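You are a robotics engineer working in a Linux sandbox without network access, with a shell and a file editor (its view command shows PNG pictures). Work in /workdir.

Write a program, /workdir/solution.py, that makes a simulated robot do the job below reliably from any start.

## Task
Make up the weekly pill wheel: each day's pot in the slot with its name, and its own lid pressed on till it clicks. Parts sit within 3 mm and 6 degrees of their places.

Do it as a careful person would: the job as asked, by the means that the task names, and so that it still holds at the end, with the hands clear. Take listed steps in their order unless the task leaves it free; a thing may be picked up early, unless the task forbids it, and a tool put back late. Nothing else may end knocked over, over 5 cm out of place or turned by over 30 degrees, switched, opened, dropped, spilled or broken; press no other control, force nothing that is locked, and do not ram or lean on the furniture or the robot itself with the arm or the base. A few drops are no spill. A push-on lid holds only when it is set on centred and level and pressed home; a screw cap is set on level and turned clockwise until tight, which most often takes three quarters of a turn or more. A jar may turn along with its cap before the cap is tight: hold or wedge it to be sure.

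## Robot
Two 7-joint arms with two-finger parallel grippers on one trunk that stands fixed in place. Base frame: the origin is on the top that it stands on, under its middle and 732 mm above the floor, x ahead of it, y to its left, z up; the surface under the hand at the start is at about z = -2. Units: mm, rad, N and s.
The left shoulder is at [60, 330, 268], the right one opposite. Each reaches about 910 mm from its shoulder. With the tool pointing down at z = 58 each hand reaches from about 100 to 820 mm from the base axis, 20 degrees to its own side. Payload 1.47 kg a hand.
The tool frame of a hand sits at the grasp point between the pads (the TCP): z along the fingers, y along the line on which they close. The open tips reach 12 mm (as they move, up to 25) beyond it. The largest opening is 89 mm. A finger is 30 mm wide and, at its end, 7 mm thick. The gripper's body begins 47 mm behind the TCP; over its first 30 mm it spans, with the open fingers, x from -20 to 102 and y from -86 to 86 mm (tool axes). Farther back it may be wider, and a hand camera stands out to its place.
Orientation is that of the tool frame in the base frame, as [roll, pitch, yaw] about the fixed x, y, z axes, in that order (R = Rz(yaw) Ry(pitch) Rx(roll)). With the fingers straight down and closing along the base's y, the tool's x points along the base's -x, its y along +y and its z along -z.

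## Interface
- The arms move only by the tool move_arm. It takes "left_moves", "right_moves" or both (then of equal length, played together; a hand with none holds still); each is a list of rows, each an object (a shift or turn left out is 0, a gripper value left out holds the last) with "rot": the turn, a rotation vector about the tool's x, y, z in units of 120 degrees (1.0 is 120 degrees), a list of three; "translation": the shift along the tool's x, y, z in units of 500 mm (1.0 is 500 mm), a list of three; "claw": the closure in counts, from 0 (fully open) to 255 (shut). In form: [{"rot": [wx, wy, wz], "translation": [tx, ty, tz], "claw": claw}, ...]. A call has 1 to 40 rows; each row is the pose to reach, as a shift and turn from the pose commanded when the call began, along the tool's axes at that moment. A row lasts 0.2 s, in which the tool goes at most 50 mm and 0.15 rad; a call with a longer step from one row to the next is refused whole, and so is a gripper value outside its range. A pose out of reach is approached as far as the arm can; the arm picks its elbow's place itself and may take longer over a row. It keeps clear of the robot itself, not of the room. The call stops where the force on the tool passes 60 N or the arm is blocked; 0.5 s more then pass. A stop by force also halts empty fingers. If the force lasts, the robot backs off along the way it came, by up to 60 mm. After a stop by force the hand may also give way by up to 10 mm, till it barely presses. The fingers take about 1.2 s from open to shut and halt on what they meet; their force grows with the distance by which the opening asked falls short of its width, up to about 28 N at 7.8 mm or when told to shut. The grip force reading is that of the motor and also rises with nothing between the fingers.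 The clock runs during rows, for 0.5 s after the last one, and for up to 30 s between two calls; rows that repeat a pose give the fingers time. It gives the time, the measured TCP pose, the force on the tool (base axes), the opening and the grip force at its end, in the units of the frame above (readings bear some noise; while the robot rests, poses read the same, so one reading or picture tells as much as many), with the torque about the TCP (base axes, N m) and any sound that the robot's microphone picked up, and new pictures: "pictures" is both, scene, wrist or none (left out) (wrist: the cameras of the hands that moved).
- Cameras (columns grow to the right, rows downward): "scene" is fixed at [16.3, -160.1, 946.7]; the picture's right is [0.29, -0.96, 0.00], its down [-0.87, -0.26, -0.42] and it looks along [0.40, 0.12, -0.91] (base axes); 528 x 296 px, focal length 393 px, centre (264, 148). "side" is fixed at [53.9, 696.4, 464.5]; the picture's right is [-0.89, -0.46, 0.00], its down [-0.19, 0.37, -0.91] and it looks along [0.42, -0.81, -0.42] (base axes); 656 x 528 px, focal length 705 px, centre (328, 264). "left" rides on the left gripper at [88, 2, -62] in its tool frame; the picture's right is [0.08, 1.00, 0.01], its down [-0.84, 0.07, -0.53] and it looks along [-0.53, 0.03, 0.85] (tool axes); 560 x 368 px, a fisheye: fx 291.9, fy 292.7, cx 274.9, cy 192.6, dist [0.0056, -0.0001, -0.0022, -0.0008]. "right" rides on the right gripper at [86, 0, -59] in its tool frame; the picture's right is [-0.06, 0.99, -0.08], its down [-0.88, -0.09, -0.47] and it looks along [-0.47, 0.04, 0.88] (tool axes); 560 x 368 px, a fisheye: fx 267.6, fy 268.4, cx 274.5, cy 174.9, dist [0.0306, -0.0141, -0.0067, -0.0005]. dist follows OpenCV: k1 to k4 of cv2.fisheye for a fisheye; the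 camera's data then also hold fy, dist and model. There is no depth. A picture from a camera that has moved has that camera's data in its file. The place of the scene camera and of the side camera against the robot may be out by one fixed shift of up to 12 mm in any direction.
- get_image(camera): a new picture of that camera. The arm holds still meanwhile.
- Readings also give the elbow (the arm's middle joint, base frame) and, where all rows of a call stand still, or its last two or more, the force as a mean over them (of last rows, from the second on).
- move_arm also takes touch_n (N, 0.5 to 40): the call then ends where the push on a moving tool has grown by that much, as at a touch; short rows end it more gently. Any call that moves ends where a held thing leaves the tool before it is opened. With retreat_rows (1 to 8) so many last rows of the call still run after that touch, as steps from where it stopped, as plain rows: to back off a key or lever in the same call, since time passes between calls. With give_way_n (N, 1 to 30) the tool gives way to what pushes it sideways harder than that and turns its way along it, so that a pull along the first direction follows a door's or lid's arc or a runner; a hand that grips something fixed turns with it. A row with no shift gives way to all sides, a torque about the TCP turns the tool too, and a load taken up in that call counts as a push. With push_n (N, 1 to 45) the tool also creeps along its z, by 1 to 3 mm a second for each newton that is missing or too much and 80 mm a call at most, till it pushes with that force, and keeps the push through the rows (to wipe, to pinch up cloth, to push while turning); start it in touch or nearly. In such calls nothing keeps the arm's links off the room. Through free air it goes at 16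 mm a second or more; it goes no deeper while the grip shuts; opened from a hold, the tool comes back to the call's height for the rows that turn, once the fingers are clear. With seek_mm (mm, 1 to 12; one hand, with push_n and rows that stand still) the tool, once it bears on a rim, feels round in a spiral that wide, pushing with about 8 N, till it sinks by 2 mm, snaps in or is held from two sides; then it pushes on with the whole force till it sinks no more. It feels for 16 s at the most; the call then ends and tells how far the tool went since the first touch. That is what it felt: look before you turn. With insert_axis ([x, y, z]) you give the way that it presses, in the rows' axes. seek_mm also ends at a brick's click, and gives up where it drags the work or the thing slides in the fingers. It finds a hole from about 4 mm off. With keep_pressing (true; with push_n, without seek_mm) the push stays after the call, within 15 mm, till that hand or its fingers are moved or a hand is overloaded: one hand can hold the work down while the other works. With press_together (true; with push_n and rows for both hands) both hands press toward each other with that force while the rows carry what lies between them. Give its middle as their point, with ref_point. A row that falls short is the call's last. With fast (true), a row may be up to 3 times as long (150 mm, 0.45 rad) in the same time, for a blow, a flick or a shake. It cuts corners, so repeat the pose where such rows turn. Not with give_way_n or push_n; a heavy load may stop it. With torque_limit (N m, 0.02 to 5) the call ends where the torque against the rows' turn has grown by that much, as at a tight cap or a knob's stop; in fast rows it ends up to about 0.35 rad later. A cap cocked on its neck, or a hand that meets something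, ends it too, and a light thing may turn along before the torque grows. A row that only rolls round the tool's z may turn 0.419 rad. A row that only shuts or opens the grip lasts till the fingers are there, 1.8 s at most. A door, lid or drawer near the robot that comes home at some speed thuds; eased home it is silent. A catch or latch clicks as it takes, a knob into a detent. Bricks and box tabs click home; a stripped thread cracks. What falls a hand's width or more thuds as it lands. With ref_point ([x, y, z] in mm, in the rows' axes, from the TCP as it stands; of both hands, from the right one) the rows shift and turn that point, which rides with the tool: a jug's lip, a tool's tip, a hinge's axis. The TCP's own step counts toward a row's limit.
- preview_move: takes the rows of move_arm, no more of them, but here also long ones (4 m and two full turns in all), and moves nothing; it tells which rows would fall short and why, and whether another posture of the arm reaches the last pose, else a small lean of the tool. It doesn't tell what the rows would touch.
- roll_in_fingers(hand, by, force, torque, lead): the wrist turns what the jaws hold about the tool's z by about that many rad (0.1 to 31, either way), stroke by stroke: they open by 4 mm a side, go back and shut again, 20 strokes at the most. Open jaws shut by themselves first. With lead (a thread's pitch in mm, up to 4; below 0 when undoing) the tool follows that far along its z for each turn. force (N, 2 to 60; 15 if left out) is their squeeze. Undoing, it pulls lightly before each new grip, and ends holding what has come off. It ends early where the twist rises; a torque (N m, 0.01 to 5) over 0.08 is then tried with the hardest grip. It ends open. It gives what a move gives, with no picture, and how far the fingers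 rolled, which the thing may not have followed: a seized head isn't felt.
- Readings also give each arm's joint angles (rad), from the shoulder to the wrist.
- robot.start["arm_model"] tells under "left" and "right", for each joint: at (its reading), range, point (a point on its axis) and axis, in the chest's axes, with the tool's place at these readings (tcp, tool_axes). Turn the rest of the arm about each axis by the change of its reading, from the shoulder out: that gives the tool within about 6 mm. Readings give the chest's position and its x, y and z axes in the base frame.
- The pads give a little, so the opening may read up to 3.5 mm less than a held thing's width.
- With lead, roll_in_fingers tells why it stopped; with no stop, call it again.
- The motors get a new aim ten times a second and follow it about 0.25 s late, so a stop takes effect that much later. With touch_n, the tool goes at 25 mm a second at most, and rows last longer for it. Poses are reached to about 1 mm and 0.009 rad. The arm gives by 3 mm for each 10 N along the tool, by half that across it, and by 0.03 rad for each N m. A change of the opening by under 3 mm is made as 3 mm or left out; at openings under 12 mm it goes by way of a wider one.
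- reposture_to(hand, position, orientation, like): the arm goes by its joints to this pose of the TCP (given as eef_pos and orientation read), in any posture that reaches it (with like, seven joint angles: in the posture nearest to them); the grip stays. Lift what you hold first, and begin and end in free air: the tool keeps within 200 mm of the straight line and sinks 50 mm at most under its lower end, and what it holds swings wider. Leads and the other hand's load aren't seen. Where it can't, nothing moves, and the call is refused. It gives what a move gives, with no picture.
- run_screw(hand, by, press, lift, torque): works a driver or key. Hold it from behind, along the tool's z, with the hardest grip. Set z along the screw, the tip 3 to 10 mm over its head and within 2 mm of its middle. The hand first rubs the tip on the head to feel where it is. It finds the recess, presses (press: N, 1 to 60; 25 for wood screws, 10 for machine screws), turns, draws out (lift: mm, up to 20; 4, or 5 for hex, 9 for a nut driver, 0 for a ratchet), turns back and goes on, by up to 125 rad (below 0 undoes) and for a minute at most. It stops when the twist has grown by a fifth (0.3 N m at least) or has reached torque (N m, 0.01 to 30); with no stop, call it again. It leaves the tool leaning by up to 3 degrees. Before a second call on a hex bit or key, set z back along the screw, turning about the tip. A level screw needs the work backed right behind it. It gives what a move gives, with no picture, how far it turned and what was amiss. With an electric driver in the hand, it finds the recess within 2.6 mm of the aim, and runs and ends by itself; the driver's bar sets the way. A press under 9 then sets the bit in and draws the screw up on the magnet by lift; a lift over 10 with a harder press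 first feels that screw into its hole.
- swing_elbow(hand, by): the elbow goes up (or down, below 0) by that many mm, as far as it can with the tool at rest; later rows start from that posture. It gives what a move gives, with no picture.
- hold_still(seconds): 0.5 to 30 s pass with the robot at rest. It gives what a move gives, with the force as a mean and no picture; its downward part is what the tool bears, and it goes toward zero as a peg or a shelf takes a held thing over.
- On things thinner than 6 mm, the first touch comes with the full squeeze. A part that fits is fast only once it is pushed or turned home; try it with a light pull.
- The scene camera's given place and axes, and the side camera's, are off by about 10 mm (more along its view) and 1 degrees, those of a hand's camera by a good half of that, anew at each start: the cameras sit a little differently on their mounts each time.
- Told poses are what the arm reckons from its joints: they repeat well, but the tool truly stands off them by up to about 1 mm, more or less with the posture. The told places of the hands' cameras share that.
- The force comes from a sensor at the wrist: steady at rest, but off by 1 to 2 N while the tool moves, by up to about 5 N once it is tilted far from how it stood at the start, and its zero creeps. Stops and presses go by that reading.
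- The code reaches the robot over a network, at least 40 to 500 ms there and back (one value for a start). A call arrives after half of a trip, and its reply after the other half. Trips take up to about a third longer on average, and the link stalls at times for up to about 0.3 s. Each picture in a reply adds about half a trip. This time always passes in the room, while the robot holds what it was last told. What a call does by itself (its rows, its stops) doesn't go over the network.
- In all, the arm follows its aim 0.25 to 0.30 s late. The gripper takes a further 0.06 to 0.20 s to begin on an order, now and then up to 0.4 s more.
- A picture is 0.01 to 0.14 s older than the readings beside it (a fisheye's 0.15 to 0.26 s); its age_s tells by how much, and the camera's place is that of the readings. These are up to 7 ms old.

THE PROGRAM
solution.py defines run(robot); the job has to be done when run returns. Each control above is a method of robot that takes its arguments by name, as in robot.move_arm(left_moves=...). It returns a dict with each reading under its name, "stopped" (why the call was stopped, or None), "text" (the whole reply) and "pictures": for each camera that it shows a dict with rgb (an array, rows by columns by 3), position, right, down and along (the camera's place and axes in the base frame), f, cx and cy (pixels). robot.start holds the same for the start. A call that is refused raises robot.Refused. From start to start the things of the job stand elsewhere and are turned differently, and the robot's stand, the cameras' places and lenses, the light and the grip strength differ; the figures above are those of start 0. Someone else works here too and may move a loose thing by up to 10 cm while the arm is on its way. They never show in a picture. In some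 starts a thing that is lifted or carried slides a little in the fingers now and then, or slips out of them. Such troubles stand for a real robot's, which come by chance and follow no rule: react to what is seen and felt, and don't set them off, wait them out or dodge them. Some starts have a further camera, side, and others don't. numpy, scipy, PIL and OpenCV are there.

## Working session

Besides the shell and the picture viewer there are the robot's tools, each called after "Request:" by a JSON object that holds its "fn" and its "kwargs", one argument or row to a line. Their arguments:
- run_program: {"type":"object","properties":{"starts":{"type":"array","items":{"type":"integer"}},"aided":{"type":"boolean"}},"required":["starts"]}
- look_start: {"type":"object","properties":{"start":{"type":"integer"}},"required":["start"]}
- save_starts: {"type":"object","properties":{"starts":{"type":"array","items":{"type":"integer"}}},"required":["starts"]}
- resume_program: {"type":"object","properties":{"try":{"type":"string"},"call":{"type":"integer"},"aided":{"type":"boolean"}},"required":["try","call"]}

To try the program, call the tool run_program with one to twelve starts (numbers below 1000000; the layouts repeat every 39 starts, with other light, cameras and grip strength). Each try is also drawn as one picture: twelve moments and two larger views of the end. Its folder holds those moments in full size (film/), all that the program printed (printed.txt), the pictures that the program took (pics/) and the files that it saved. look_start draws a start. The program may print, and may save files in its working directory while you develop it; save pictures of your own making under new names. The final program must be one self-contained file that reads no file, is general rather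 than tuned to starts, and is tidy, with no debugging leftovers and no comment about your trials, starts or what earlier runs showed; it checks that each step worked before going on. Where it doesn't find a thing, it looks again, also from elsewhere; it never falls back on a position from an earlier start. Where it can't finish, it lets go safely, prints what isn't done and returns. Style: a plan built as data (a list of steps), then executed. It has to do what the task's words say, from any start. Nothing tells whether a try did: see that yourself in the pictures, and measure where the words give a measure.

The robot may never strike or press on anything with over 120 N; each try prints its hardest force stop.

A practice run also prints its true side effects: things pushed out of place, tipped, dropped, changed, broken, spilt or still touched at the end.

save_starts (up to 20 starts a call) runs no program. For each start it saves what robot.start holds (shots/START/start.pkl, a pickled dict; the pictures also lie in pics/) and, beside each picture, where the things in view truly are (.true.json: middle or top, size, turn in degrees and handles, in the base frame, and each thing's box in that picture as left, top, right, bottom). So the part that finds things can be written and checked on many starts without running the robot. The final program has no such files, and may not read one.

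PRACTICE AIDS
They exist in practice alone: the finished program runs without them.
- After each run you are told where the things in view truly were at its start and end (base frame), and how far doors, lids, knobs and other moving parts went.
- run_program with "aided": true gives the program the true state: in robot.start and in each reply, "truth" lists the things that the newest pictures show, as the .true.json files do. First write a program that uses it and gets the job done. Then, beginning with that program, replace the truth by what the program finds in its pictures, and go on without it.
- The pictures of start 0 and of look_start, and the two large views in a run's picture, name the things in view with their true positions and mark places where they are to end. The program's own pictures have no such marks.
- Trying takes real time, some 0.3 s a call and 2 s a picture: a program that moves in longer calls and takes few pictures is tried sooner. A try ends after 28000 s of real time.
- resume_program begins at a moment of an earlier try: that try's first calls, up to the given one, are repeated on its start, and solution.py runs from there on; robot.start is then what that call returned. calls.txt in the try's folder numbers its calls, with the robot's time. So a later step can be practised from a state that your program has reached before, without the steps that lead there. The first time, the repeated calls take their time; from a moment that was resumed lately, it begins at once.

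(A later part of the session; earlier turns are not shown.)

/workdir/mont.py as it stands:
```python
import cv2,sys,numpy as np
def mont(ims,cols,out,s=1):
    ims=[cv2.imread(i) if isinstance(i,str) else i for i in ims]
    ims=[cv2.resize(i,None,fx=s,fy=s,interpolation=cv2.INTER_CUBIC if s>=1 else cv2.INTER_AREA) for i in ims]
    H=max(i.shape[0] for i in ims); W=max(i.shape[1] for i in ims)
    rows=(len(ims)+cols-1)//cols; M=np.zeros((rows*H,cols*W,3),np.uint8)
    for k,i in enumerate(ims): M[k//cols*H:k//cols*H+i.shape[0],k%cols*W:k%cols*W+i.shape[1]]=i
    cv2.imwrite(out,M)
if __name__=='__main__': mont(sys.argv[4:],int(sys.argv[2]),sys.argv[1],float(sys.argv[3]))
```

```bash
cd /workdir && cat src/40_motion.py src/50_bench.py
```

```text
# ------------------------------------------------------------------------------------------ motion

def heading_of(tool):
    """The tool's turn about the vertical, whatever its lean."""
    return math.atan2(tool[1, 0] + tool[0, 1], tool[0, 0] - tool[1, 1])


def lean_of(tool):
    """The rotation vector (base axes) that takes the tool from straight down to where it points."""
    return untwist(tool @ inv(pointing_down((0, 0, 0), heading_of(tool))))[3:]


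def straight(start, goal, step):
    """Poses along the straight line, at most step mm and a row's turn apart."""
    way = untwist(inv(start) @ goal)
    count = max(1, math.ceil(norm(way[:3]) / step), math.ceil(norm(way[3:]) / 0.12))
    return [start @ twist(way * k / count) for k in range(1, count + 1)]


def hand_balls(gap):
    """The hand as rows of (x, y, z, radius) in the tool frame: camera, body, knuckles and fingers."""
    tip = tip_reach(gap)
    balls = [(95, 0, -76, 28), (55, 0, -105, 20), (0, 0, -100, 48), (0, 0, -150, 50), (0, 0, -215, 60)]
    for side in (-1, 1):
        balls.append((0, side * (gap / 2 + 23), tip - 62, 20))
        outline = [*itertools.product((-15, -5, 5, 15), (0, 6.5)), (-8, 12), (0, 12), (8, 12)]
        balls += [(x, side * (gap / 2 + y), tip - back, 0) for x, y in outline for back in (0, 12, 26, 40)]
    return np.array(balls, float)


def clearance(tools, balls, obstacles):
    """For each tool pose, the least room between the balls and the obstacles, given as (pose, solids)."""
    centres = np.array([carry_points(tool, balls[:, :3]) for tool in tools])
    room = np.full(len(centres), 100.0)
    for pose, solids in obstacles:
        local = carry_points(inv(pose), centres)
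        for solid in solids:
            room = np.minimum(room, (solid.distance(local) - balls[:, 3]).min(1))
    return room


class Arm:
    """One arm with its gripper and camera. aim is the pose last commanded, from which rows count."""

    GIVE = 0.3  # mm by which the aim lies beyond the tool for each newton of push

    def __init__(self, robot, name):
        self.robot, self.name, self.reply, self.camera = robot, name, robot.start, Camera()
        model = robot.start["arm_model"][name]
        self.column = np.add(model["point"][0], robot.start["chest position"])[:2]
        self.roll_sense = -np.sign(np.dot(model["axis"][6], model["tool_axes"][2]))
        self.side = np.sign(self.column[1])
        self.aim, self.sounds = self.pose, []
        self.lens = inv(self.pose) @ self.look().told
        self.calibrated = self.parked = False

    def reading(self, name):
        return np.array(self.reply[f"{self.name}_{name}"], float)

    @property
    def pose(self):
        return frame(Rotation.from_euler("xyz", self.reading("orientation")).as_matrix(), self.reading("eef_pos"))

    @property
    def gap(self):
        return float(self.reading("grip_width"))

    @property
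    def push(self):
        return float(-self.reading("force") @ self.pose[:3, 2])

    def bearing(self, position):
        return azimuth(position[:2] - self.column)

    def roll_for(self, tool):
        """How far the camera is turned from pointing away from the column; the wrist ends near +-pi."""
        return wrap(heading_of(tool) - self.bearing(tool[:3, 3]))

    def wrist_radius(self, tool):
        return norm(carry_points(tool, (0, 0, -250))[:2] - self.column)

    def sweep(self, waypoints, step):
        """Rows through the waypoints that pass round the column and never turn the wrist past its end."""
        rolls = [self.roll_for(tool) for tool in waypoints]
        if waypoints[0] is self.aim:
            joint = self.roll_sense * self.reading("joint angles")[6]
            rolls[0] = joint + wrap(rolls[0] - joint)
        knots = np.array([np.r_[tool[:3, 3], lean_of(tool), roll, min(norm(tool[:2, 3] - self.column), 240)]
                          for tool, roll in zip(waypoints, rolls)])

        def pose_at(t):
            state = np.array([np.interp(t, range(len(knots)), values) for values in knots.T])
            out = state[:2] - self.column
            position = np.r_[self.column + unit(out) * max(norm(out), state[7]), state[2]]
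            return shift(*position) @ turn(*state[3:6]) @ pointing_down((0, 0, 0), azimuth(out) + state[6])

        times = np.linspace(0, len(knots) - 1, 24 * len(knots) - 23)
        probes = [pose_at(t) for t in times]
        ways = np.array([untwist(inv(a) @ b) for a, b in zip(probes, probes[1:])])
        needed = np.r_[0, np.cumsum(np.maximum(norm(ways[:, :3], axis=1) / step, norm(ways[:, 3:], axis=1) / 0.135))]
        marks = np.linspace(0, needed[-1], math.ceil(needed[-1] + 1e-6) + 1)[1:]
        return [pose_at(t) for t in np.interp(marks, needed, times)]

    def rows(self, poses, gap=None):
        back, rows = inv(self.aim), []
        for pose in poses:
            way = untwist(back @ pose)
            rows.append({"translation": (way[:3] / 500).tolist(), "rot": (way[3:] / math.radians(120)).tolist()})
            if gap is not None:
                rows[-1]["claw"] = int(np.clip(round(255 * (1 - gap / 89)), 0, 255))
        return {f"{self.name}_moves": rows}

    def reaches(self, *legs):
        """Whether the arm can follow these lists of poses, one after the other."""
        stride = math.ceil(sum(map(len, legs)) / (40 - len(legs)))
        poses = [pose for leg in legs for pose in leg[::-stride][::-1]]
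        try:
            return "every row is in reach" in self.robot.preview_move(**self.rows(poses))["text"]
        except self.robot.Refused:
            return False

    def move(self, poses, gap=None, **options):
        """Plays the poses; tells whether the arm was stopped on the way."""
        for first in range(0, len(poses), 39):
            batch, self.parked = poses[first:first + 39], False
            try:
                self.reply = self.robot.move_arm(**self.rows([*batch, batch[-1]], gap), **options)
            except self.robot.Refused as refusal:
                raise Trouble(f"a move was refused: {refusal}") from refusal
            self.sounds.append(str(self.reply.get("heard", "")))
            felt = self.pose @ shift(z=self.GIVE * self.push if self.push > 3 else 0)
            spare = np.clip(untwist(inv(felt) @ batch[-1])[3:], -0.005, 0.005)
            self.aim = shift(*np.clip((batch[-1] - felt)[:3, 3], -0.7, 0.7)) @ felt @ turn(*spare)
            if self.reply["stopped"]:
                return True
        return False

    def go(self, poses, gap=None):
        """Plays the poses through free air, and makes sure of having arrived."""
        for _ in range(2):
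            if self.move(poses, gap):
                raise Trouble(f"the {self.name} arm was stopped on its way")
            miss = untwist(inv(poses[-1]) @ self.pose)
            if norm(miss[:3]) < 2.5 and norm(miss[3:]) < 0.025:
                return
            if norm(miss[:3]) > 30 or norm(miss[3:]) > 0.2:
                break
            poses = straight(self.aim, poses[-1], 15)
        raise Trouble(f"the {self.name} arm fell short of its goal")

    def line(self, goal, step=20.0, gap=None):
        self.go(straight(self.aim, goal, step), gap)

    def feel(self, goal, step, force, **options):
        """Goes toward goal until the push grows by force; tells whether it touched."""
        return self.move(straight(self.aim, goal, step), touch_n=force, **options)

    def grip(self, gap):
        self.move([self.aim], gap)

    def look(self):
        picture = self.robot.get_image(camera=self.name)["pictures"][self.name]
        return View(picture, self.camera, [(self.pose, finger_solids(self.gap))])

    def aiming(self, point, heading, pitch, distance, bearing=(0.0, 0.0)):
        """The tool pose from which the camera sees point at this distance and bearing off its axis."""
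        axes = pointing_down((0, 0, 0), heading) @ turn(y=pitch)
        return shift(*(point - carry_points(axes @ self.lens, distance * unit(np.r_[bearing, 1])))) @ axes


# --------------------------------------------------------------------------------- what lies where

@dataclass(eq=False)
class Part:
    """A pot or lid. pose is where it lies loose (None if unknown); home means seated or clicked on."""
    kind: str
    day: int
    tint: np.ndarray
    pose: np.ndarray = None
    home: bool = False
    plainness: float = 0.6
    tried: list = field(default_factory=list)

    def __str__(self):
        return f"the {DAYS[self.day]} {self.kind}"


def tint_misfit(first, second):
    return (wrap(azimuth(first) - azimuth(second)) / 0.14) ** 2 + (math.log(norm(first) / norm(second) + 1e-3) / 0.3) ** 2


class Bench:
    """The robot's picture of the table."""

    def __init__(self, columns):
        self.parts = {(kind, day): Part(kind, day, chroma(DAY_RGB[day])) for kind in ("pot", "lid") for day in range(7)}
        self.wheel, self.scale, self.views = None, 1.0, []
        self.fixtures = [(shift(*place), [self.drum(55, -20, 400)]) for place in ((0, 0), *columns)]

    @staticmethod
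    def drum(radius, bottom, top):
        return Prism([(radius * math.cos(a), radius * math.sin(a)) for a in np.arange(14) * SECTOR / 2], bottom, top)

    @property
    def table(self):
        return self.wheel[2, 3] - DISC_HEIGHT * self.scale

    def shape(self, kind):
        return shape_of(kind, self.scale)

    def seat(self, day):
        """Where the day's pot, and likewise its lid, belongs."""
        return self.wheel @ turn(z=-day * SECTOR) @ shift(SLOT_MIDDLE * self.scale, 0, POT_HEIGHT * self.scale)

    def others(self, *skipped):
        return [(self.seat(part.day) if part.home else part.pose, self.shape(part.kind).solids)
                for part in self.parts.values() if part not in skipped and (part.home or part.pose is not None)]

    def obstacles(self, *skipped):
        if self.wheel is None:
            return self.fixtures
        wheel = [self.drum(DISC_RADIUS * self.scale, -50, 0), self.drum(72 * self.scale, 0, FRAME_HEIGHT * self.scale)]
        table = shift(z=self.table), [box(-2000, 2000, -2000, 2000, -500, 0)]
        return [*self.fixtures, (self.wheel, wheel), table, *self.others(*skipped)]

    def is_open(self, place):
        """Whether a loose part could lie on the table here."""
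        return (norm(place[:2] - self.wheel[:2, 3]) > (DISC_RADIUS + 5) * self.scale
                and clearance([shift(*place)], np.zeros((1, 4)), self.fixtures)[0] > 0)

    def fit(self, part, guess, doubt, views, pivot=np.eye(4), others=None):
        """Fits the part's shape near guess; what has another day's colour gets no support."""
        shape, others = self.shape(part.kind), self.others(part) if others is None else others
        near = [(pose, solids) for pose, solids in others if 10 < norm(pose[:3, 3] - guess[:3, 3]) < 120]
        fit = fit_shape(shape, guess, doubt, views, part.tint, pivot, near)
        if abs(wrap(azimuth(tint_at(views, carry_points(fit.pose, shape.skin), near)) - azimuth(part.tint))) > 0.6:
            fit.support = 0.0
        return fit

    def find_parts(self, views, area, tumbled=False):
        """Notes where the loose parts in this area lie."""
        sightings = []
        for place in [place for place in blobs(views, area, self.table) if self.is_open(place)][:40]:
            if not any(seen.support > 0.45 and norm(seen.pose[:2, 3] - place[:2]) < 22 for seen in sightings):
                seen = sight_part(views, place, self.table, self.scale, UPRIGHT)
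                if tumbled and (seen is None or seen.support < 0.55):
                    seen = sight_part(views, place, self.table, self.scale, STANCES)
                if seen is not None and seen.support > 0.36:
                    sightings.append(seen)
        sightings = [seen for seen in sightings if not any(
            other.support > seen.support and norm((other.pose - seen.pose)[:2, 3]) < 26 for other in sightings)]
        parts = [part for part in self.parts.values() if not part.home]
        costs = np.full((len(parts), len(sightings) + len(parts)), 22.0)
        for (row, part), (column, seen) in itertools.product(enumerate(parts), enumerate(sightings)):
            doubt = 100 * max(0.0, 0.48 - seen.support) + 100 * (seen.kind != part.kind)
            costs[row, column] = tint_misfit(seen.tint, part.tint) + doubt
        for row, column in zip(*linear_sum_assignment(costs)):
            if column < len(sightings):
                part, seen = parts[row], sightings[column]
                if part.pose is None or seen.support > min(0.45, part.plainness):
                    part.pose, part.plainness = seen.pose, seen.support
                    part.tint = seen.tint if seen.support > 0.45 else part.tint

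    def track_wheel(self, view, held=()):
        """Updates the wheel's pose from this view, also if it has been moved; tells how far it went."""
        def fit_at(guess, doubt):
            contents = [(guess @ inv(self.wheel) @ self.seat(part.day), self.shape(part.kind).solids)
                        for part in self.parts.values() if part.home]
            return fit_shape(self.shape("wheel"), guess, doubt, [view], others=[*contents, *held])

        fit = fit_at(self.wheel, (2, 2, 0.6, 0.002, 0.002, 0.025))
        if fit.support < 0.55:
            filled = tuple(day for day in range(7) if self.parts["pot", day].home)
            guess, _ = spot_wheel([view], around(self.wheel[:3, 3], 240), self.wheel[2, 3], [self.scale], filled)
            fit = max(fit, fit_at(guess, (4, 4, 0.6, 0.002, 0.002, 0.05)), key=lambda fit: fit.support)
        if fit.support < 0.42 or fit.count < 40:
            raise Trouble("the wheel is not where it was")
        moved = norm((fit.pose - self.wheel)[:2] @ (60, 0, 0, 1))
        self.wheel = levelled(fit.pose)
        return moved

    def free_spots(self, part):
        """Places near the wheel where the part can be set down, the barest and roomiest first."""
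        spots, patch = [], np.array([*itertools.product(range(-28, 29, 4), range(-28, 29, 4), (0,))])
        obstacles = [entry for entry in self.obstacles(part) if entry[1][0].bottom > -100]
        for radius, angle in itertools.product((150, 185, 220), np.arange(24) * math.pi / 12):
            spot = np.r_[self.wheel[:2, 3] + radius * np.array([math.cos(angle), math.sin(angle)]), self.table]
            room = clearance([shift(*spot)], np.array([(0, 0, 12, 0)]), obstacles)[0]
            if spot[0] > 120 and room > 42:
                looks = [appearance(view.colours(view.project(spot + patch))) for view in best_views(self.views, spot, 3)]
                spots.append((np.median([norm(look.std(0)) for look in looks] or [1]) - min(room, 80) / 400, *spot))
        return [np.array(spot[1:]) for spot in sorted(spots)]
```

```bash
cd /workdir && sed -n 1,330p src/60_job.py
```

```text
# ----------------------------------------------------------------------------------------- the job

LOOKOUTS = ((170, 480, 0.1), (400, 480, 0.5), (420, 280, 0.5), (420, 80, 0.5), (190, 130, 0.1))
FAR_LOOKOUTS = ((280, 300, 0.2), (60, 560, 0.2), (300, 650, 0.5), (560, 420, 0.8), (560, 160, 0.8), (300, 0, 0.4),
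                (400, -220, 0.5), (200, -130, 0.3))
CALIBRATION_LOOKS = ((-1, 0, 300, 0.3), (-1, 0.55, 170, 0), (-1, 0, 165, 0), (1, 0, 165, 0), (1, 0.55, 170, 0), (1, 0, 300, 0.3))
STANDOFF, FREE_STEP, LOADED_STEP = 80.0, 45.0, 30.0


@dataclass
class Grasp:
    """A way to take a part: local is the tool in the part's frame, hold the squeezed part in the tool's."""
    name: tuple
    local: np.ndarray
    hold: np.ndarray
    width: float
    gap: float
    depth: float
    cost: float
    exact: bool


@lru_cache(maxsize=None)
def grasps_for(kind, scale):
    """A pot is taken by its long wall, which leaves its neighbours room, or round its body; a lid by its knob."""
    leans = [*itertools.product((0, -0.15, 0.15, -0.3, 0.3), (0, -0.15, 0.15, -0.3, 0.3, -0.45, 0.45, -0.6, 0.6))]
    if kind == "pot":
        grips = [("wall", (HALF_DEPTH - WALL / 2, 0), math.pi / 2, WALL, 3.4, 15, [(0, 0)]),
                 ("body", (0, 0), math.pi / 2, 2 * HALF_DEPTH, 14, 22, leans)]
    else:
        grips = [(name, (KNOB_X, KNOB_TOP), heading, 2 * half, 7, KNOB_TOP - PLATE - 1.5, leans)
                 for name, heading, half in (("sides", 0, KNOB_HALF[1]), ("ends", math.pi / 2, KNOB_HALF[0]))]
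    grasps = []
    for (name, (x, top), heading, width, spare, depth, ways), flip in itertools.product(grips, (0, 1)):
        for across, along in ways:
            gap, middle = width * scale + spare + depth * abs(across), shift(x * scale, 0, (top - depth / 3) * scale)
            square = middle @ pointing_down((0, 0, 0), heading + flip * math.pi) @ turn(y=along)
            axes = square @ turn(x=across)
            lowest = carry_points(axes, hand_balls(gap)[:, :3])[:, 2].min()
            advance = shift(z=((top - depth) * scale - lowest) / axes[2, 2])
            grasps.append(Grasp((name, flip, across, along), axes @ advance, inv(square @ advance), width * scale, gap,
                                depth * scale, 20 * abs(across) + 8 * abs(along), name != "body" and across == along == 0))
    return grasps


@dataclass
class Load:
    """What an arm holds; hold is the part's pose in the tool frame."""
    arm: Arm
    part: Part
    grasp: Grasp
    hold: np.ndarray


class Job:
    def __init__(self, robot):
        self.arms = [Arm(robot, "right"), Arm(robot, "left")]
        self.bench = Bench([arm.column for arm in self.arms])
        self.load = None

    # Getting about

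    def routes(self, arm, start, goal, gap, load=None):
        """Ways from start to goal that keep the hand and its load clear of things, the shortest first."""
        balls, obstacles = hand_balls(gap), self.bench.obstacles(load and load.part)
        if load:
            corners = carry_points(load.hold, self.bench.shape(load.part.kind).corners)
            balls = np.vstack([balls, np.c_[corners, np.zeros(len(corners))]])

        def drawn_back(tool, limit, rise):
            out = np.r_[min(tool[0, 3], limit), tool[1, 3]] - arm.column
            return frame(tool[:3, :3], (*(arm.column + unit(out) * np.clip(norm(out), 240, 580)), tool[2, 3] + rise))

        needed, tight = min(14, *clearance([start, goal], balls, obstacles)) - 3, []
        for limit, rise in ((None, 0), (900, 20), (400, 20), (320, 20), (900, 70), (400, 70), (260, 70), (400, 200)):
            vias = [drawn_back(tool, limit, rise) for tool in (start, goal)] if limit else []
            room = clearance(arm.sweep([start, *vias, goal], 15), balls, obstacles).min()
            path = arm.sweep([start, *vias, goal], LOADED_STEP if load else FREE_STEP)
            if room >= needed:
                yield path
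            elif room > min(needed, 3):
                tight.append(path)
        yield from tight

    def travel(self, arm, goal, gap=None):
        load = self.load if self.load and self.load.arm is arm else None
        for path in itertools.islice(self.routes(arm, arm.aim, goal, max(arm.gap, gap or 0), load), 4):
            if arm.reaches(path):
                return arm.go(path, gap)
        raise Trouble(f"the {arm.name} arm has no clear way to its goal")

    def park(self, arm):
        if not arm.parked:
            self.travel(arm, pointing_down((250, arm.side * 520, 320), arm.side * 0.6), 0)
            arm.parked = True

    def make_way_for(self, arm):
        for other in self.arms:
            if other is not arm:
                self.park(other)

    def look_from(self, arm, tools):
        """The views from those of the tool poses that can be reached."""
        self.make_way_for(arm)
        views = []
        for tool in tools:
            try:
                self.travel(arm, tool, None if self.load else 0)
            except Trouble:
                continue
            views.append(arm.look())
        return views

    def look_out(self, arm, lookouts):
        return self.look_from(arm, [arm.aiming(np.array([x, y * arm.side, 0]), 0, pitch, 310) for x, y, pitch in lookouts])

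    def nearest_arm(self, point):
        return min((arm for arm in self.arms if arm.calibrated), key=lambda arm: norm(point[:2] - arm.column))

    def look_over(self, arm, point, distance=260):
        """Two views of the point from different sides."""
        pitch = np.interp(norm(point[:2] - arm.column), (150, 400, 650), (0, 0.45, 0.8))
        views = []
        for side in (-1, 1):
            for more in (0, 0.35):
                tool = arm.aiming(point, arm.bearing(point) + 0.4 * side, pitch + more, distance, (0.3 * side, -0.1))
                found = self.look_from(arm, [tool])
                views += found
                if found:
                    break
        return views

    # Finding things

    def find_wheel(self):
        for arm in self.arms:
            if self.bench.wheel is None and arm.pose[2, 3] < 310:
                arm.line(frame(arm.aim[:3, :3], (*arm.aim[:2, 3], 320)), FREE_STEP)
        lookouts = FAR_LOOKOUTS[:3] + LOOKOUTS if self.bench.views else LOOKOUTS
        views = self.bench.views = [view for arm in self.arms for view in self.look_out(arm, lookouts)]
        if not views:
            raise Trouble("the table could not be looked over")
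        self.bench.wheel, self.bench.scale = spot_wheel(views, ((0, 680), (-450, 550)), 20, (0.9, 1.0, 1.1))
        nearest, farthest = sorted(self.arms, key=lambda arm: norm(self.bench.wheel[:2, 3] - arm.column))
        self.calibrate(nearest)
        try:
            self.calibrate(farthest)
        except Trouble as trouble:
            print(f"Working with the {nearest.name} arm alone: {trouble}")
            self.bench.views = [view for view in self.bench.views if view.camera is nearest.camera]
        self.bench.fixtures.append(find_leaflet(self.bench.views, self.bench.wheel, self.bench.table))

    def calibrate(self, arm, tries=3):
        bench, centre = self.bench, self.bench.wheel[:3, 3]
        out = np.r_[centre[:2] - arm.column, 0]
        lean = np.interp(norm(out), (150, 300, 520, 750), (0.4, 0, 0, -0.6)) * unit(np.cross(UP, out))
        tools = [shift(*centre) @ turn(*lean)
                 @ arm.aiming(np.zeros(3), azimuth(out) + side * arm.side * math.pi / 2, pitch, distance, (off, -off))
                 for side, pitch, distance, off in CALIBRATION_LOOKS]
        views = self.look_from(arm, tools)
        if len(views) < 5:
            raise Trouble(f"the {arm.name} hand cannot look at the wheel from all sides")
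        try:
            bench.wheel, scale = calibrate_on_wheel(views, bench.wheel)
        except Trouble:
            if tries == 1:
                raise
            bench.wheel, _ = spot_wheel(views[-1:], around(centre, 240), centre[2], (0.9, 1.0, 1.1))
            return self.calibrate(arm, tries - 1)
        bench.scale = (scale + bench.scale) / 2 if any(other.calibrated for other in self.arms) else scale
        bench.views += views
        arm.calibrated = True

    def find_parts(self):
        self.bench.find_parts(self.bench.views, TABLE_TOP)
        if any(part.pose is None for part in self.bench.parts.values()):
            for arm in reversed(self.arms):
                if arm.calibrated:
                    self.bench.views += self.look_out(arm, FAR_LOOKOUTS)
            self.bench.find_parts(self.bench.views, TABLE_TOP, tumbled=True)

    def find_again(self, part, place):
        """Looks for a part that has gone: round the place where it was last, then all over the table."""
        part.pose = None
        if place is not None:
            place = np.r_[place[:2], self.bench.table]
            views = self.look_over(self.nearest_arm(place), place)
            if views:
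                self.bench.find_parts(views, around(place, 160), tumbled=True)
        for lookouts, arm in itertools.product((LOOKOUTS, FAR_LOOKOUTS), self.arms):
            if part.pose is None and arm.calibrated:
                self.bench.find_parts(self.look_out(arm, lookouts), TABLE_TOP, tumbled=True)
        if part.pose is None:
            raise Trouble(f"{part} cannot be found")

    # Picking up

    def strain(self, arm, tool, gap, obstacles):
        """How awkward this pose and the way down to it are; infinite if they are out of the question."""
        radius, roll, balls = arm.wrist_radius(tool), abs(arm.roll_for(tool)), hand_balls(gap)
        if not 182 < radius < 700 or roll > 3.0:
            return math.inf
        tools = [tool @ shift(z=-back) for back in (0, 20, 45, STANDOFF)]
        fingers, body = (clearance(tools, balls[pick], obstacles).min() for pick in (balls[:, 3] == 0, balls[:, 3] > 0))
        if fingers < 0.5 or body < 2:
            return math.inf
        camera_height = carry_points(tool, balls[0, :3])[2] - balls[0, 3] - self.bench.table
        return (0.4 * max(0, 4 - fingers) + 0.15 * max(0, 20 - body) + 0.05 * max(0, 75 - camera_height)
                + 3 * max(0, roll - 2.3) + 0.02 * max(0, radius - 580) + 0.04 * max(0, 205 - radius))

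    def choose_grasp(self, part):
        """The easiest (arm, grasp, path to it, whether it also serves at the wheel) that is in reach."""
        bench, options = self.bench, []
        near = [entry for entry in bench.obstacles(part)]
        at_wheel = bench.obstacles(part, bench.parts["pot", part.day])
        for arm, grasp in itertools.product(self.arms, grasps_for(part.kind, bench.scale)):
            taking, leaving = part.pose @ grasp.local, bench.seat(part.day) @ inv(grasp.hold)
            cost = grasp.cost + self.strain(arm, taking, grasp.gap, near) if arm.calibrated else math.inf
            cost += 0.4 * arm.parked + 1.5 * part.tried.count((arm.name, grasp.name))
            if cost < math.inf:
                options.append((cost + 6, arm, grasp, False))
                if grasp.exact:
                    swing = abs(arm.roll_for(taking) - arm.roll_for(leaving))
                    options.append((cost + self.strain(arm, leaving, grasp.gap, at_wheel) + 0.15 * swing, arm, grasp, True))
        for cost, arm, grasp, direct in sorted(options, key=lambda option: option[0])[:60]:
            if cost < math.inf:
                self.make_way_for(arm)
                taking, above = part.pose @ grasp.local, part.pose @ grasp.local @ shift(z=-STANDOFF)
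                legs = [next(self.routes(arm, arm.aim, above, grasp.gap), None), [taking @ shift(z=2)], [above]]
                if direct:
                    load = Load(arm, part, grasp, grasp.hold)
                    legs += [next(self.routes(arm, above, self.over_seat(load), grasp.width, load), None),
                             [bench.seat(part.day) @ inv(grasp.hold)]]
                if None not in legs and arm.reaches(*legs):
                    return arm, grasp, legs[0], direct
        raise Trouble(f"{part} is out of reach")

    def sight(self, part, views, doubt):
        """Refines the pose of a loose part; tells whether it still lies about where it was."""
        fit = self.bench.fit(part, part.pose, doubt, views)
        if fit.support < min(0.45, 0.75 * part.plainness) or norm((fit.pose - part.pose)[:3, 3]) > 12:
            return False
        part.pose = fit.pose
        return True

    def pick_up(self, part):
        """Takes the part; tells whether it can go to the wheel in this grasp."""
        if part.pose is None:
            self.find_again(part, None)
        arm, grasp, path, direct = self.choose_grasp(part)
        part.tried.append((arm.name, grasp.name))
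        arm.go(path, grasp.gap)
        views = [arm.look()]
        there = self.sight(part, views, (2.5, 2.5, 1.5, 0.04, 0.04, 0.06))
        if there:
            arm.line(part.pose @ grasp.local @ shift(z=-grasp.depth - 14), 15)
            views.append(arm.look())
            there = self.sight(part, views[1:], (1, 1, 0.3, 0.01, 0.01, 0.02)) and self.sight(part, views, (1, 1, 1, 0.02, 0.02, 0.02))
        if not there:
            part.tried.pop()
            self.back_off(arm)
            self.find_again(part, part.pose[:3, 3])
            raise Trouble(f"{part} was not where it had been seen")
        taking = part.pose @ grasp.local
        entry = taking @ shift(z=-grasp.depth - 6)
        arm.move([*straight(arm.aim, entry, 4), entry, *straight(entry, taking, 4)], touch_n=4)
        short = -(inv(taking) @ arm.pose)[2, 3]
        if short > 0.35 * grasp.depth:
            raise Trouble(f"the fingers did not get down round {part}")
        arm.grip(0)
        self.load = Load(arm, part, grasp, inv(arm.pose) @ taking @ grasp.hold)
        self.check_grip()
        arm.line(arm.aim @ shift(z=-STANDOFF), 16)
        self.check_grip()
        return direct

    def check_grip(self):
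        if abs(self.load.arm.gap - self.load.grasp.width) > 1.2 + 0.15 * self.load.grasp.width:
            raise Trouble(f"{self.load.part} is not properly between the fingers")

    def look_at_load(self):
        """Takes a picture and measures how the part sits in the fingers, where it may have slid."""
        self.check_grip()
        load, view = self.load, self.load.arm.look()
        pivot = inv(load.hold) @ shift(z=tip_reach(load.grasp.width) - load.grasp.depth / 2)
        steady, slid = (self.bench.fit(load.part, load.arm.pose @ load.hold, doubt, [view], pivot, others=())
                        for doubt in ((0.7, 0.5, 0.5, 0.005, 0.01, 0.005), (4, 0.7, 4, 0.02, 0.15, 0.02)))
        fit = slid if slid.support > steady.support + 0.08 else steady
        if fit.support > 0.25:
            load.hold = inv(load.arm.pose) @ fit.pose
        return view

    # Putting down

    def over_seat(self, load):
        height = (POT_HEIGHT if load.part.kind == "pot" else PLUG) * self.bench.scale + 14
        if any(part.home and part.kind == "lid" for part in self.bench.parts.values()) or load.part.kind == "lid":
            height += KNOB_TOP * self.bench.scale
        return shift(z=height) @ self.bench.seat(load.part.day) @ inv(load.hold)

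    def line_up(self):
        """Looks at the load and the wheel: (the tool pose that seats the load, how far the wheel has gone)."""
        load, bench, view = self.load, self.bench, self.look_at_load()
        held = [(load.arm.pose @ load.hold, bench.shape(load.part.kind).solids)]
        moved = bench.track_wheel(view, held)
        seat = bench.seat(load.part.day)
        if load.part.kind == "lid":
            pot = bench.parts["pot", load.part.day]
            fit = bench.fit(pot, seat, (0.6, 0.6, 0.2, 0.002, 0.002, 0.015), [view],
                            others=[*held, *bench.others(pot, load.part)])
            seat = levelled(fit.pose) if fit.support > 0.35 else seat
        return seat @ inv(load.hold), moved

    def bring_to_seat(self):
        """Brings the load to just above its seat; gives the tool pose that seats it."""
        load, arm = self.load, self.load.arm
        for _ in range(4):
            self.travel(arm, self.over_seat(load))
            goal, moved = self.line_up()
            if moved > 6:
                continue
            entry = shift(z=(FRAME_HEIGHT if load.part.kind == "pot" else PLUG) * self.bench.scale + 5)
            above = frame(goal[:3, :3], (*goal[:2, 3], max(arm.aim[2, 3], goal[2, 3] + 25)))
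            if arm.move([*straight(arm.aim, above, 5), *straight(above, entry @ goal, 5)], touch_n=6):
                raise Trouble(f"{load.part} met something on its way down")
            goal, moved = self.line_up()
            if moved < 4:
                return goal
            self.back_off(arm)
        raise Trouble("the wheel does not keep still")
```

```bash
cd /workdir && sed -n 331,800p src/60_job.py; cat dev/devlog.py dev/trace.py dev/common.py
```

```text
    def lower(self, goal, forces, enough):
        """Feels down to goal, going on after a touch; gives the height that is left."""
        arm = self.load.arm
        above = frame(goal[:3, :3], (*goal[:2, 3], arm.aim[2, 3]))
        start = [*straight(arm.aim, above, 3), above]
        for force in forces:
            arm.move([*start, *straight(start[-1], shift(z=-1.5) @ goal, 2)], touch_n=force)
            left, start = (arm.pose - goal)[2, 3], [arm.aim]
            if left < enough:
                break
        return left

    def let_go(self):
        arm, part = self.load.arm, self.load.part
        part.pose = arm.pose @ self.load.hold
        arm.grip(self.load.grasp.gap)
        self.load = None
        self.back_off(arm)

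    def back_off(self, arm):
        """Draws the hand back along its fingers until it is above everything on the table."""
        rise = (self.bench.table + (150 if self.load else 135) - arm.pose[2, 3]) / max(0.5, -arm.pose[2, 2])
        if rise > 5:
            arm.line(arm.pose @ shift(z=-rise), 14)

    def set_aside(self):
        """Sets the load down on the table, where it is easy to take again."""
        load, arm, bench = self.load, self.load.arm, self.bench
        self.look_at_load()
        options, obstacles = [], bench.obstacles(load.part)
        foot = -bench.shape(load.part.kind).corners[:, 2].min()
        taker = self.nearest_arm(bench.wheel[:3, 3])
        for (rank, spot), yaw in itertools.product(enumerate(bench.free_spots(load.part)), np.arange(-4, 4) * math.pi / 4):
            tool = shift(*spot + foot * UP) @ turn(z=azimuth(bench.seat(load.part.day)[:, 0]) + yaw) @ inv(load.hold)
            if 240 < norm(spot[:2] - taker.column) < 600:
                cost = self.strain(arm, shift(z=3) @ tool, load.grasp.gap, obstacles)
                options.append((cost + 0.2 * rank + 0.2 * abs(yaw) + norm((tool - arm.pose)[:2, 3]) / 300, tool))
        for cost, tool in sorted(options, key=lambda option: option[0])[:15]:
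            path = next(self.routes(arm, arm.aim, shift(z=65) @ tool, arm.gap, load), None)
            if cost < math.inf and path and arm.reaches(path, [tool]):
                arm.go(path)
                self.check_grip()
                low = shift(z=12) @ tool
                arm.move([*straight(arm.aim, low, 5), *straight(low, shift(z=-4) @ tool, 2)], touch_n=3)
                return self.let_go()
        raise Trouble(f"there is no room to set {load.part} down")

    def take(self, part):
        """Gets the part into a hand in a grasp that serves at the wheel."""
        for _ in range(4):
            if self.load is None and self.pick_up(part):
                return
            self.set_aside()
            part.tried.clear()
        raise Trouble(f"{part} cannot be taken in a way that serves at the wheel")

    def sits_home(self, arm, part):
        view, bench = arm.look(), self.bench
        bench.track_wheel(view, [(bench.seat(part.day), bench.shape(part.kind).solids)])
        seat = bench.seat(part.day)
        fit = bench.fit(part, seat, (1.5, 1.5, 2, 0.04, 0.04, 0.04), [view])
        off = untwist(inv(seat) @ fit.pose)
        return fit.support > 0.28 and norm(off[:3]) < 3 and norm(off[3:]) < 0.1

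    def seat_pot(self, day):
        pot = self.bench.parts["pot", day]
        self.take(pot)
        arm = self.load.arm
        if self.lower(self.bring_to_seat(), (4, 7, 10, 12), 1.8) > 2.8:
            raise Trouble(f"{pot} did not go down into its slot")
        self.let_go()
        pot.home = self.sits_home(arm, pot)
        if not pot.home:
            raise Trouble(f"{pot} does not sit in its slot")

    def click_lid(self, day):
        lid = self.bench.parts["lid", day]
        self.take(lid)
        arm, goal = self.load.arm, self.bring_to_seat()
        arm.sounds.clear()
        if self.lower(goal, (4, 7), 3.6) > 4.2:
            raise Trouble(f"{lid} did not go into the pot's mouth")
        for force in (12, 24, 36, 45, 45):
            if force == 12 or "snap" not in " ".join(arm.sounds):
                arm.move([arm.aim] * 5, push_n=force)
        clicked = "snap" in " ".join(arm.sounds)
        arm.move(straight(arm.aim, arm.pose, 4))
        if not clicked:
            raise Trouble(f"{lid} did not click")
        self.let_go()
        lid.home = True
        if not self.sits_home(arm, lid):
            print(f"{lid} clicked, but does not look home")

    # Carrying out the plan

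    def recover(self):
        """After trouble: lets go of what is not properly held, and raises the hands."""
        if self.load:
            try:
                self.check_grip()
            except Trouble:
                self.let_go()
        for arm in self.arms:
            if self.bench.wheel is not None:
                self.back_off(arm)

    def attempt(self, step):
        for _ in range(step.tries):
            try:
                try:
                    step.action(self, *step.details)
                    return True
                except Trouble as trouble:
                    print(f"{step.title}: {trouble}")
                    self.recover()
            except Trouble as trouble:
                print(f"{step.title}: {trouble}")
        return False

    def stand_clear(self):
        for arm in self.arms:
            self.park(arm)


@dataclass
class Step:
    title: str
    action: callable
    details: tuple = ()
    needs: str = None
    tries: int = 5


PLAN = [
    Step("find the wheel", Job.find_wheel, tries=3),
    Step("find the pots and lids", Job.find_parts, needs="find the wheel"),
    *(Step(f"seat the {name} pot", Job.seat_pot, (day,), "find the wheel") for day, name in enumerate(DAYS)),
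    *(Step(f"click the {name} lid on", Job.click_lid, (day,), f"seat the {name} pot") for day, name in enumerate(DAYS)),
    Step("take the hands clear", Job.stand_clear),
]


def run(robot):
    job, undone = Job(robot), []
    for step in PLAN:
        if step.needs in undone or not job.attempt(step):
            undone.append(step.title)
    print("Not done: " + "; ".join(undone) if undone else "The pill wheel is made up.")
import pickle, time
class Logged:
    def __init__(s,robot): s.r=robot; s.start=robot.start; s.Refused=robot.Refused; s.log=[]; s.n=0; s.last=robot.start; s.tag=''; s.truth={}; s.states={}; s.note(robot.start)
    def note(s,r):
        for t in r.get('truth') or []: s.truth[t['name']]=t
    def __getattr__(s,name):
        def f(**kw):
            s.n+=1; r=getattr(s.r,name)(**kw); s.note(r); s.text=r.get('text','')
            if 'clock' in r: s.last=r
            for cam,p in (r.get('pictures') or {}).items():
                p=dict(p); p['rgb']=cv2.imencode('.png',np.asarray(p['rgb']))[1]
                s.log.append(dict(n=s.n,tag=s.tag,cam=cam,pic=p,truth=r.get('truth'),last={k:v for k,v in s.last.items() if k not in('pictures','truth','text','arm_model')}))
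            return r
        return f
    def save(s): pickle.dump(s.log,open('log.pkl','wb')); pickle.dump(s.states,open('states.pkl','wb'))
def fmt(v): 
    v=np.array(v,float)
    if v.shape==(4,4): v=untwist(v)*[1,1,1,57.3,57.3,57.3]
    return '['+' '.join('%.2f'%a for a in v)+']'


_run=run
def run(robot):
    import builtins, traceback
    robot=Logged(robot); out=open('trace.txt','w'); t0=time.time()
    def say(*a): builtins.print(robot.n,'%.0f'%robot.last['clock'],*a,file=out,flush=True)
    def hook(cls,name,after=None,before=None):
        f=getattr(cls,name)
        def g(*a,**k):
            if before: before(*a,**k)
            r=f(*a,**k)
            if after: after(r,*a,**k)
            return r
        setattr(cls,name,g)
    def pr(*a): say('PRINT',*a); builtins.print(robot.n,*a)
    globals()['print']=pr
    def snap(job,tag):
        robot.tag=tag; b=job.bench
        robot.states[robot.n]=pickle.dumps(dict(tag=tag,wheel=b.wheel,scale=b.scale,fix=[(p,[(s.outline,s.bottom,s.top) for s in S]) for p,S in b.fixtures],parts={k:dict(vars(p)) for k,p in b.parts.items()},arms={a.name:(a.camera.mount,a.camera.gains,a.aim,a.calibrated,a.parked) for a in job.arms}))
    def step(job,s): say('=====',s.title,'real %.0f'%(time.time()-t0)); snap(job,s.title)
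    hook(Job,'attempt',before=step)
    hook(Job,'recover',lambda r,job,*a:snap(job,robot.tag))
    def moved(r,A,poses,gap=None,**k):
        m=untwist(inv(poses[-1])@A.pose)
        if k or r or A.sounds[-1] or len(poses)==1 or norm(m[:3])>2 or A.reading('elbow')[2]<230: say(' move',A.name[0],len(poses),k or '',fmt(m[:3]),'F',fmt(A.reading('force')),'gap',A.gap,A.sounds[-1],(A.reply['stopped'] or '')[11:100],'LOW ELBOW' if A.reading('elbow')[2]<230 else '')
    hook(Arm,'move',moved)
    hook(Arm,'reaches',lambda r,A,*l: r or say(' noreach',A.name[0],robot.text[:170]))
    hook(Bench,'fit',lambda r,b,part,guess,*a,**k: say(' fit',part,fmt(inv(guess)@r.pose),'%.2f'%r.support,r.count))
    hook(Bench,'track_wheel',lambda r,b,*a: say(' wheel %.1f'%r,fmt(b.wheel)))
    hook(Bench,'find_parts',lambda r,b,*a,**k: say(' found',' | '.join('%s%s %s %.2f'%(DAYS[p.day][:2],p.kind,None if p.pose is None else np.r_[p.pose[:3,3],57.3*tilt_of(p.pose)].round().astype(int),p.plainness) for p in b.parts.values() if not p.home)))
    hook(Job,'choose_grasp',lambda r,job,part: say(' grasp',r[0].name,r[1].name,r[3],fmt(part.pose[:3,3]),'tilt %.0f'%(57.3*tilt_of(part.pose))))
    hook(Job,'calibrate',lambda r,job,A,*a: say(' calib',A.name,fmt(A.camera.mount),job.bench.scale,fmt(job.bench.wheel)))
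    hook(Job,'lower',lambda r,*a: say(' left %.1f'%r))
    hook(Job,'set_aside',before=lambda job,*a:say(' set aside'))
    try: (resume if 'resume' in globals() else _run)(robot)
    except Exception: pr(traceback.format_exc())
    finally: robot.save()
import sys,pickle,glob,time
sys.path.insert(0,'/workdir')
from mont import mont
for f in sorted(glob.glob('/workdir/src/[1-9]*.py')): exec(compile(open(f).read(),f,'exec'))
def draw(view,items,s=3,crop=None,half=60):
    im=cv2.resize(np.clip(view.image,0,255).astype(np.uint8)[...,::-1],None,fx=s,fy=s,interpolation=cv2.INTER_CUBIC)
    for it in items:
        shape,pose=it[:2]; col=it[2] if len(it)>2 else (0,255,0)
        eye=carry_points(inv(pose),view.eye); vis=np.ones(len(shape.points),bool)
        for so in shape.solids: vis&=~so.hides(shape.points,eye,-0.05)
        for u in (view.project(carry_points(pose,shape.points[vis]))+.5)*s-.5: cv2.circle(im,tuple(np.round(u*8).astype(int)),6,col,-1,cv2.LINE_AA,3)
    if crop is not None:
        u=view.project(np.array(crop,float))*s
        im=cv2.getRectSubPix(im,(int(2*half*s),int(2*half*s)),(float(u[0]),float(u[1])))
    return im
def load(run):
    log=pickle.load(open(glob.glob('/workdir/runs/*'+run)[-1]+'/log.pkl','rb')); cams={'left':Camera(),'right':Camera()}; T={}
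    for e in log:
        e['pic']['rgb']=cv2.imdecode(e['pic']['rgb'],1); c=e['cam']
        if c in cams:
            l=e['last']; e['tool']=frame(Rotation.from_euler('xyz',l[c+'_orientation']).as_matrix(),l[c+'_eef_pos'])
            e['view']=View(e['pic'],cams[c],[(e['tool'],finger_solids(l[c+'_grip_width']))])
        for t in e['truth'] or []: T.setdefault(t['name'],t)
    return log,cams,T
def fmt(v):
    v=np.array(v,float)
    if v.shape==(4,4): v=untwist(v)*[1,1,1,57.3,57.3,57.3]
    return '['+' '.join('%.2f'%a for a in v)+']'
def loadcal(n):
    log,cams,T=load('start%d'%n); R=pickle.load(open('/workdir/dev/cal%d.pkl'%n,'rb'))
    for c in R: cams[c].mount,cams[c].gains=R[c][:2]
    W=list(R.values())[-1][2]; s=float(np.mean([r[3] for r in R.values()]))
    return [e for e in log if e['cam'] in R],T,W,s
def tpose(t,kind,s): return shift(*t['centre'])@turn(z=math.radians(t['yaw']-90))@shift(z=(16 if kind=='pot' else -5)*s)
```

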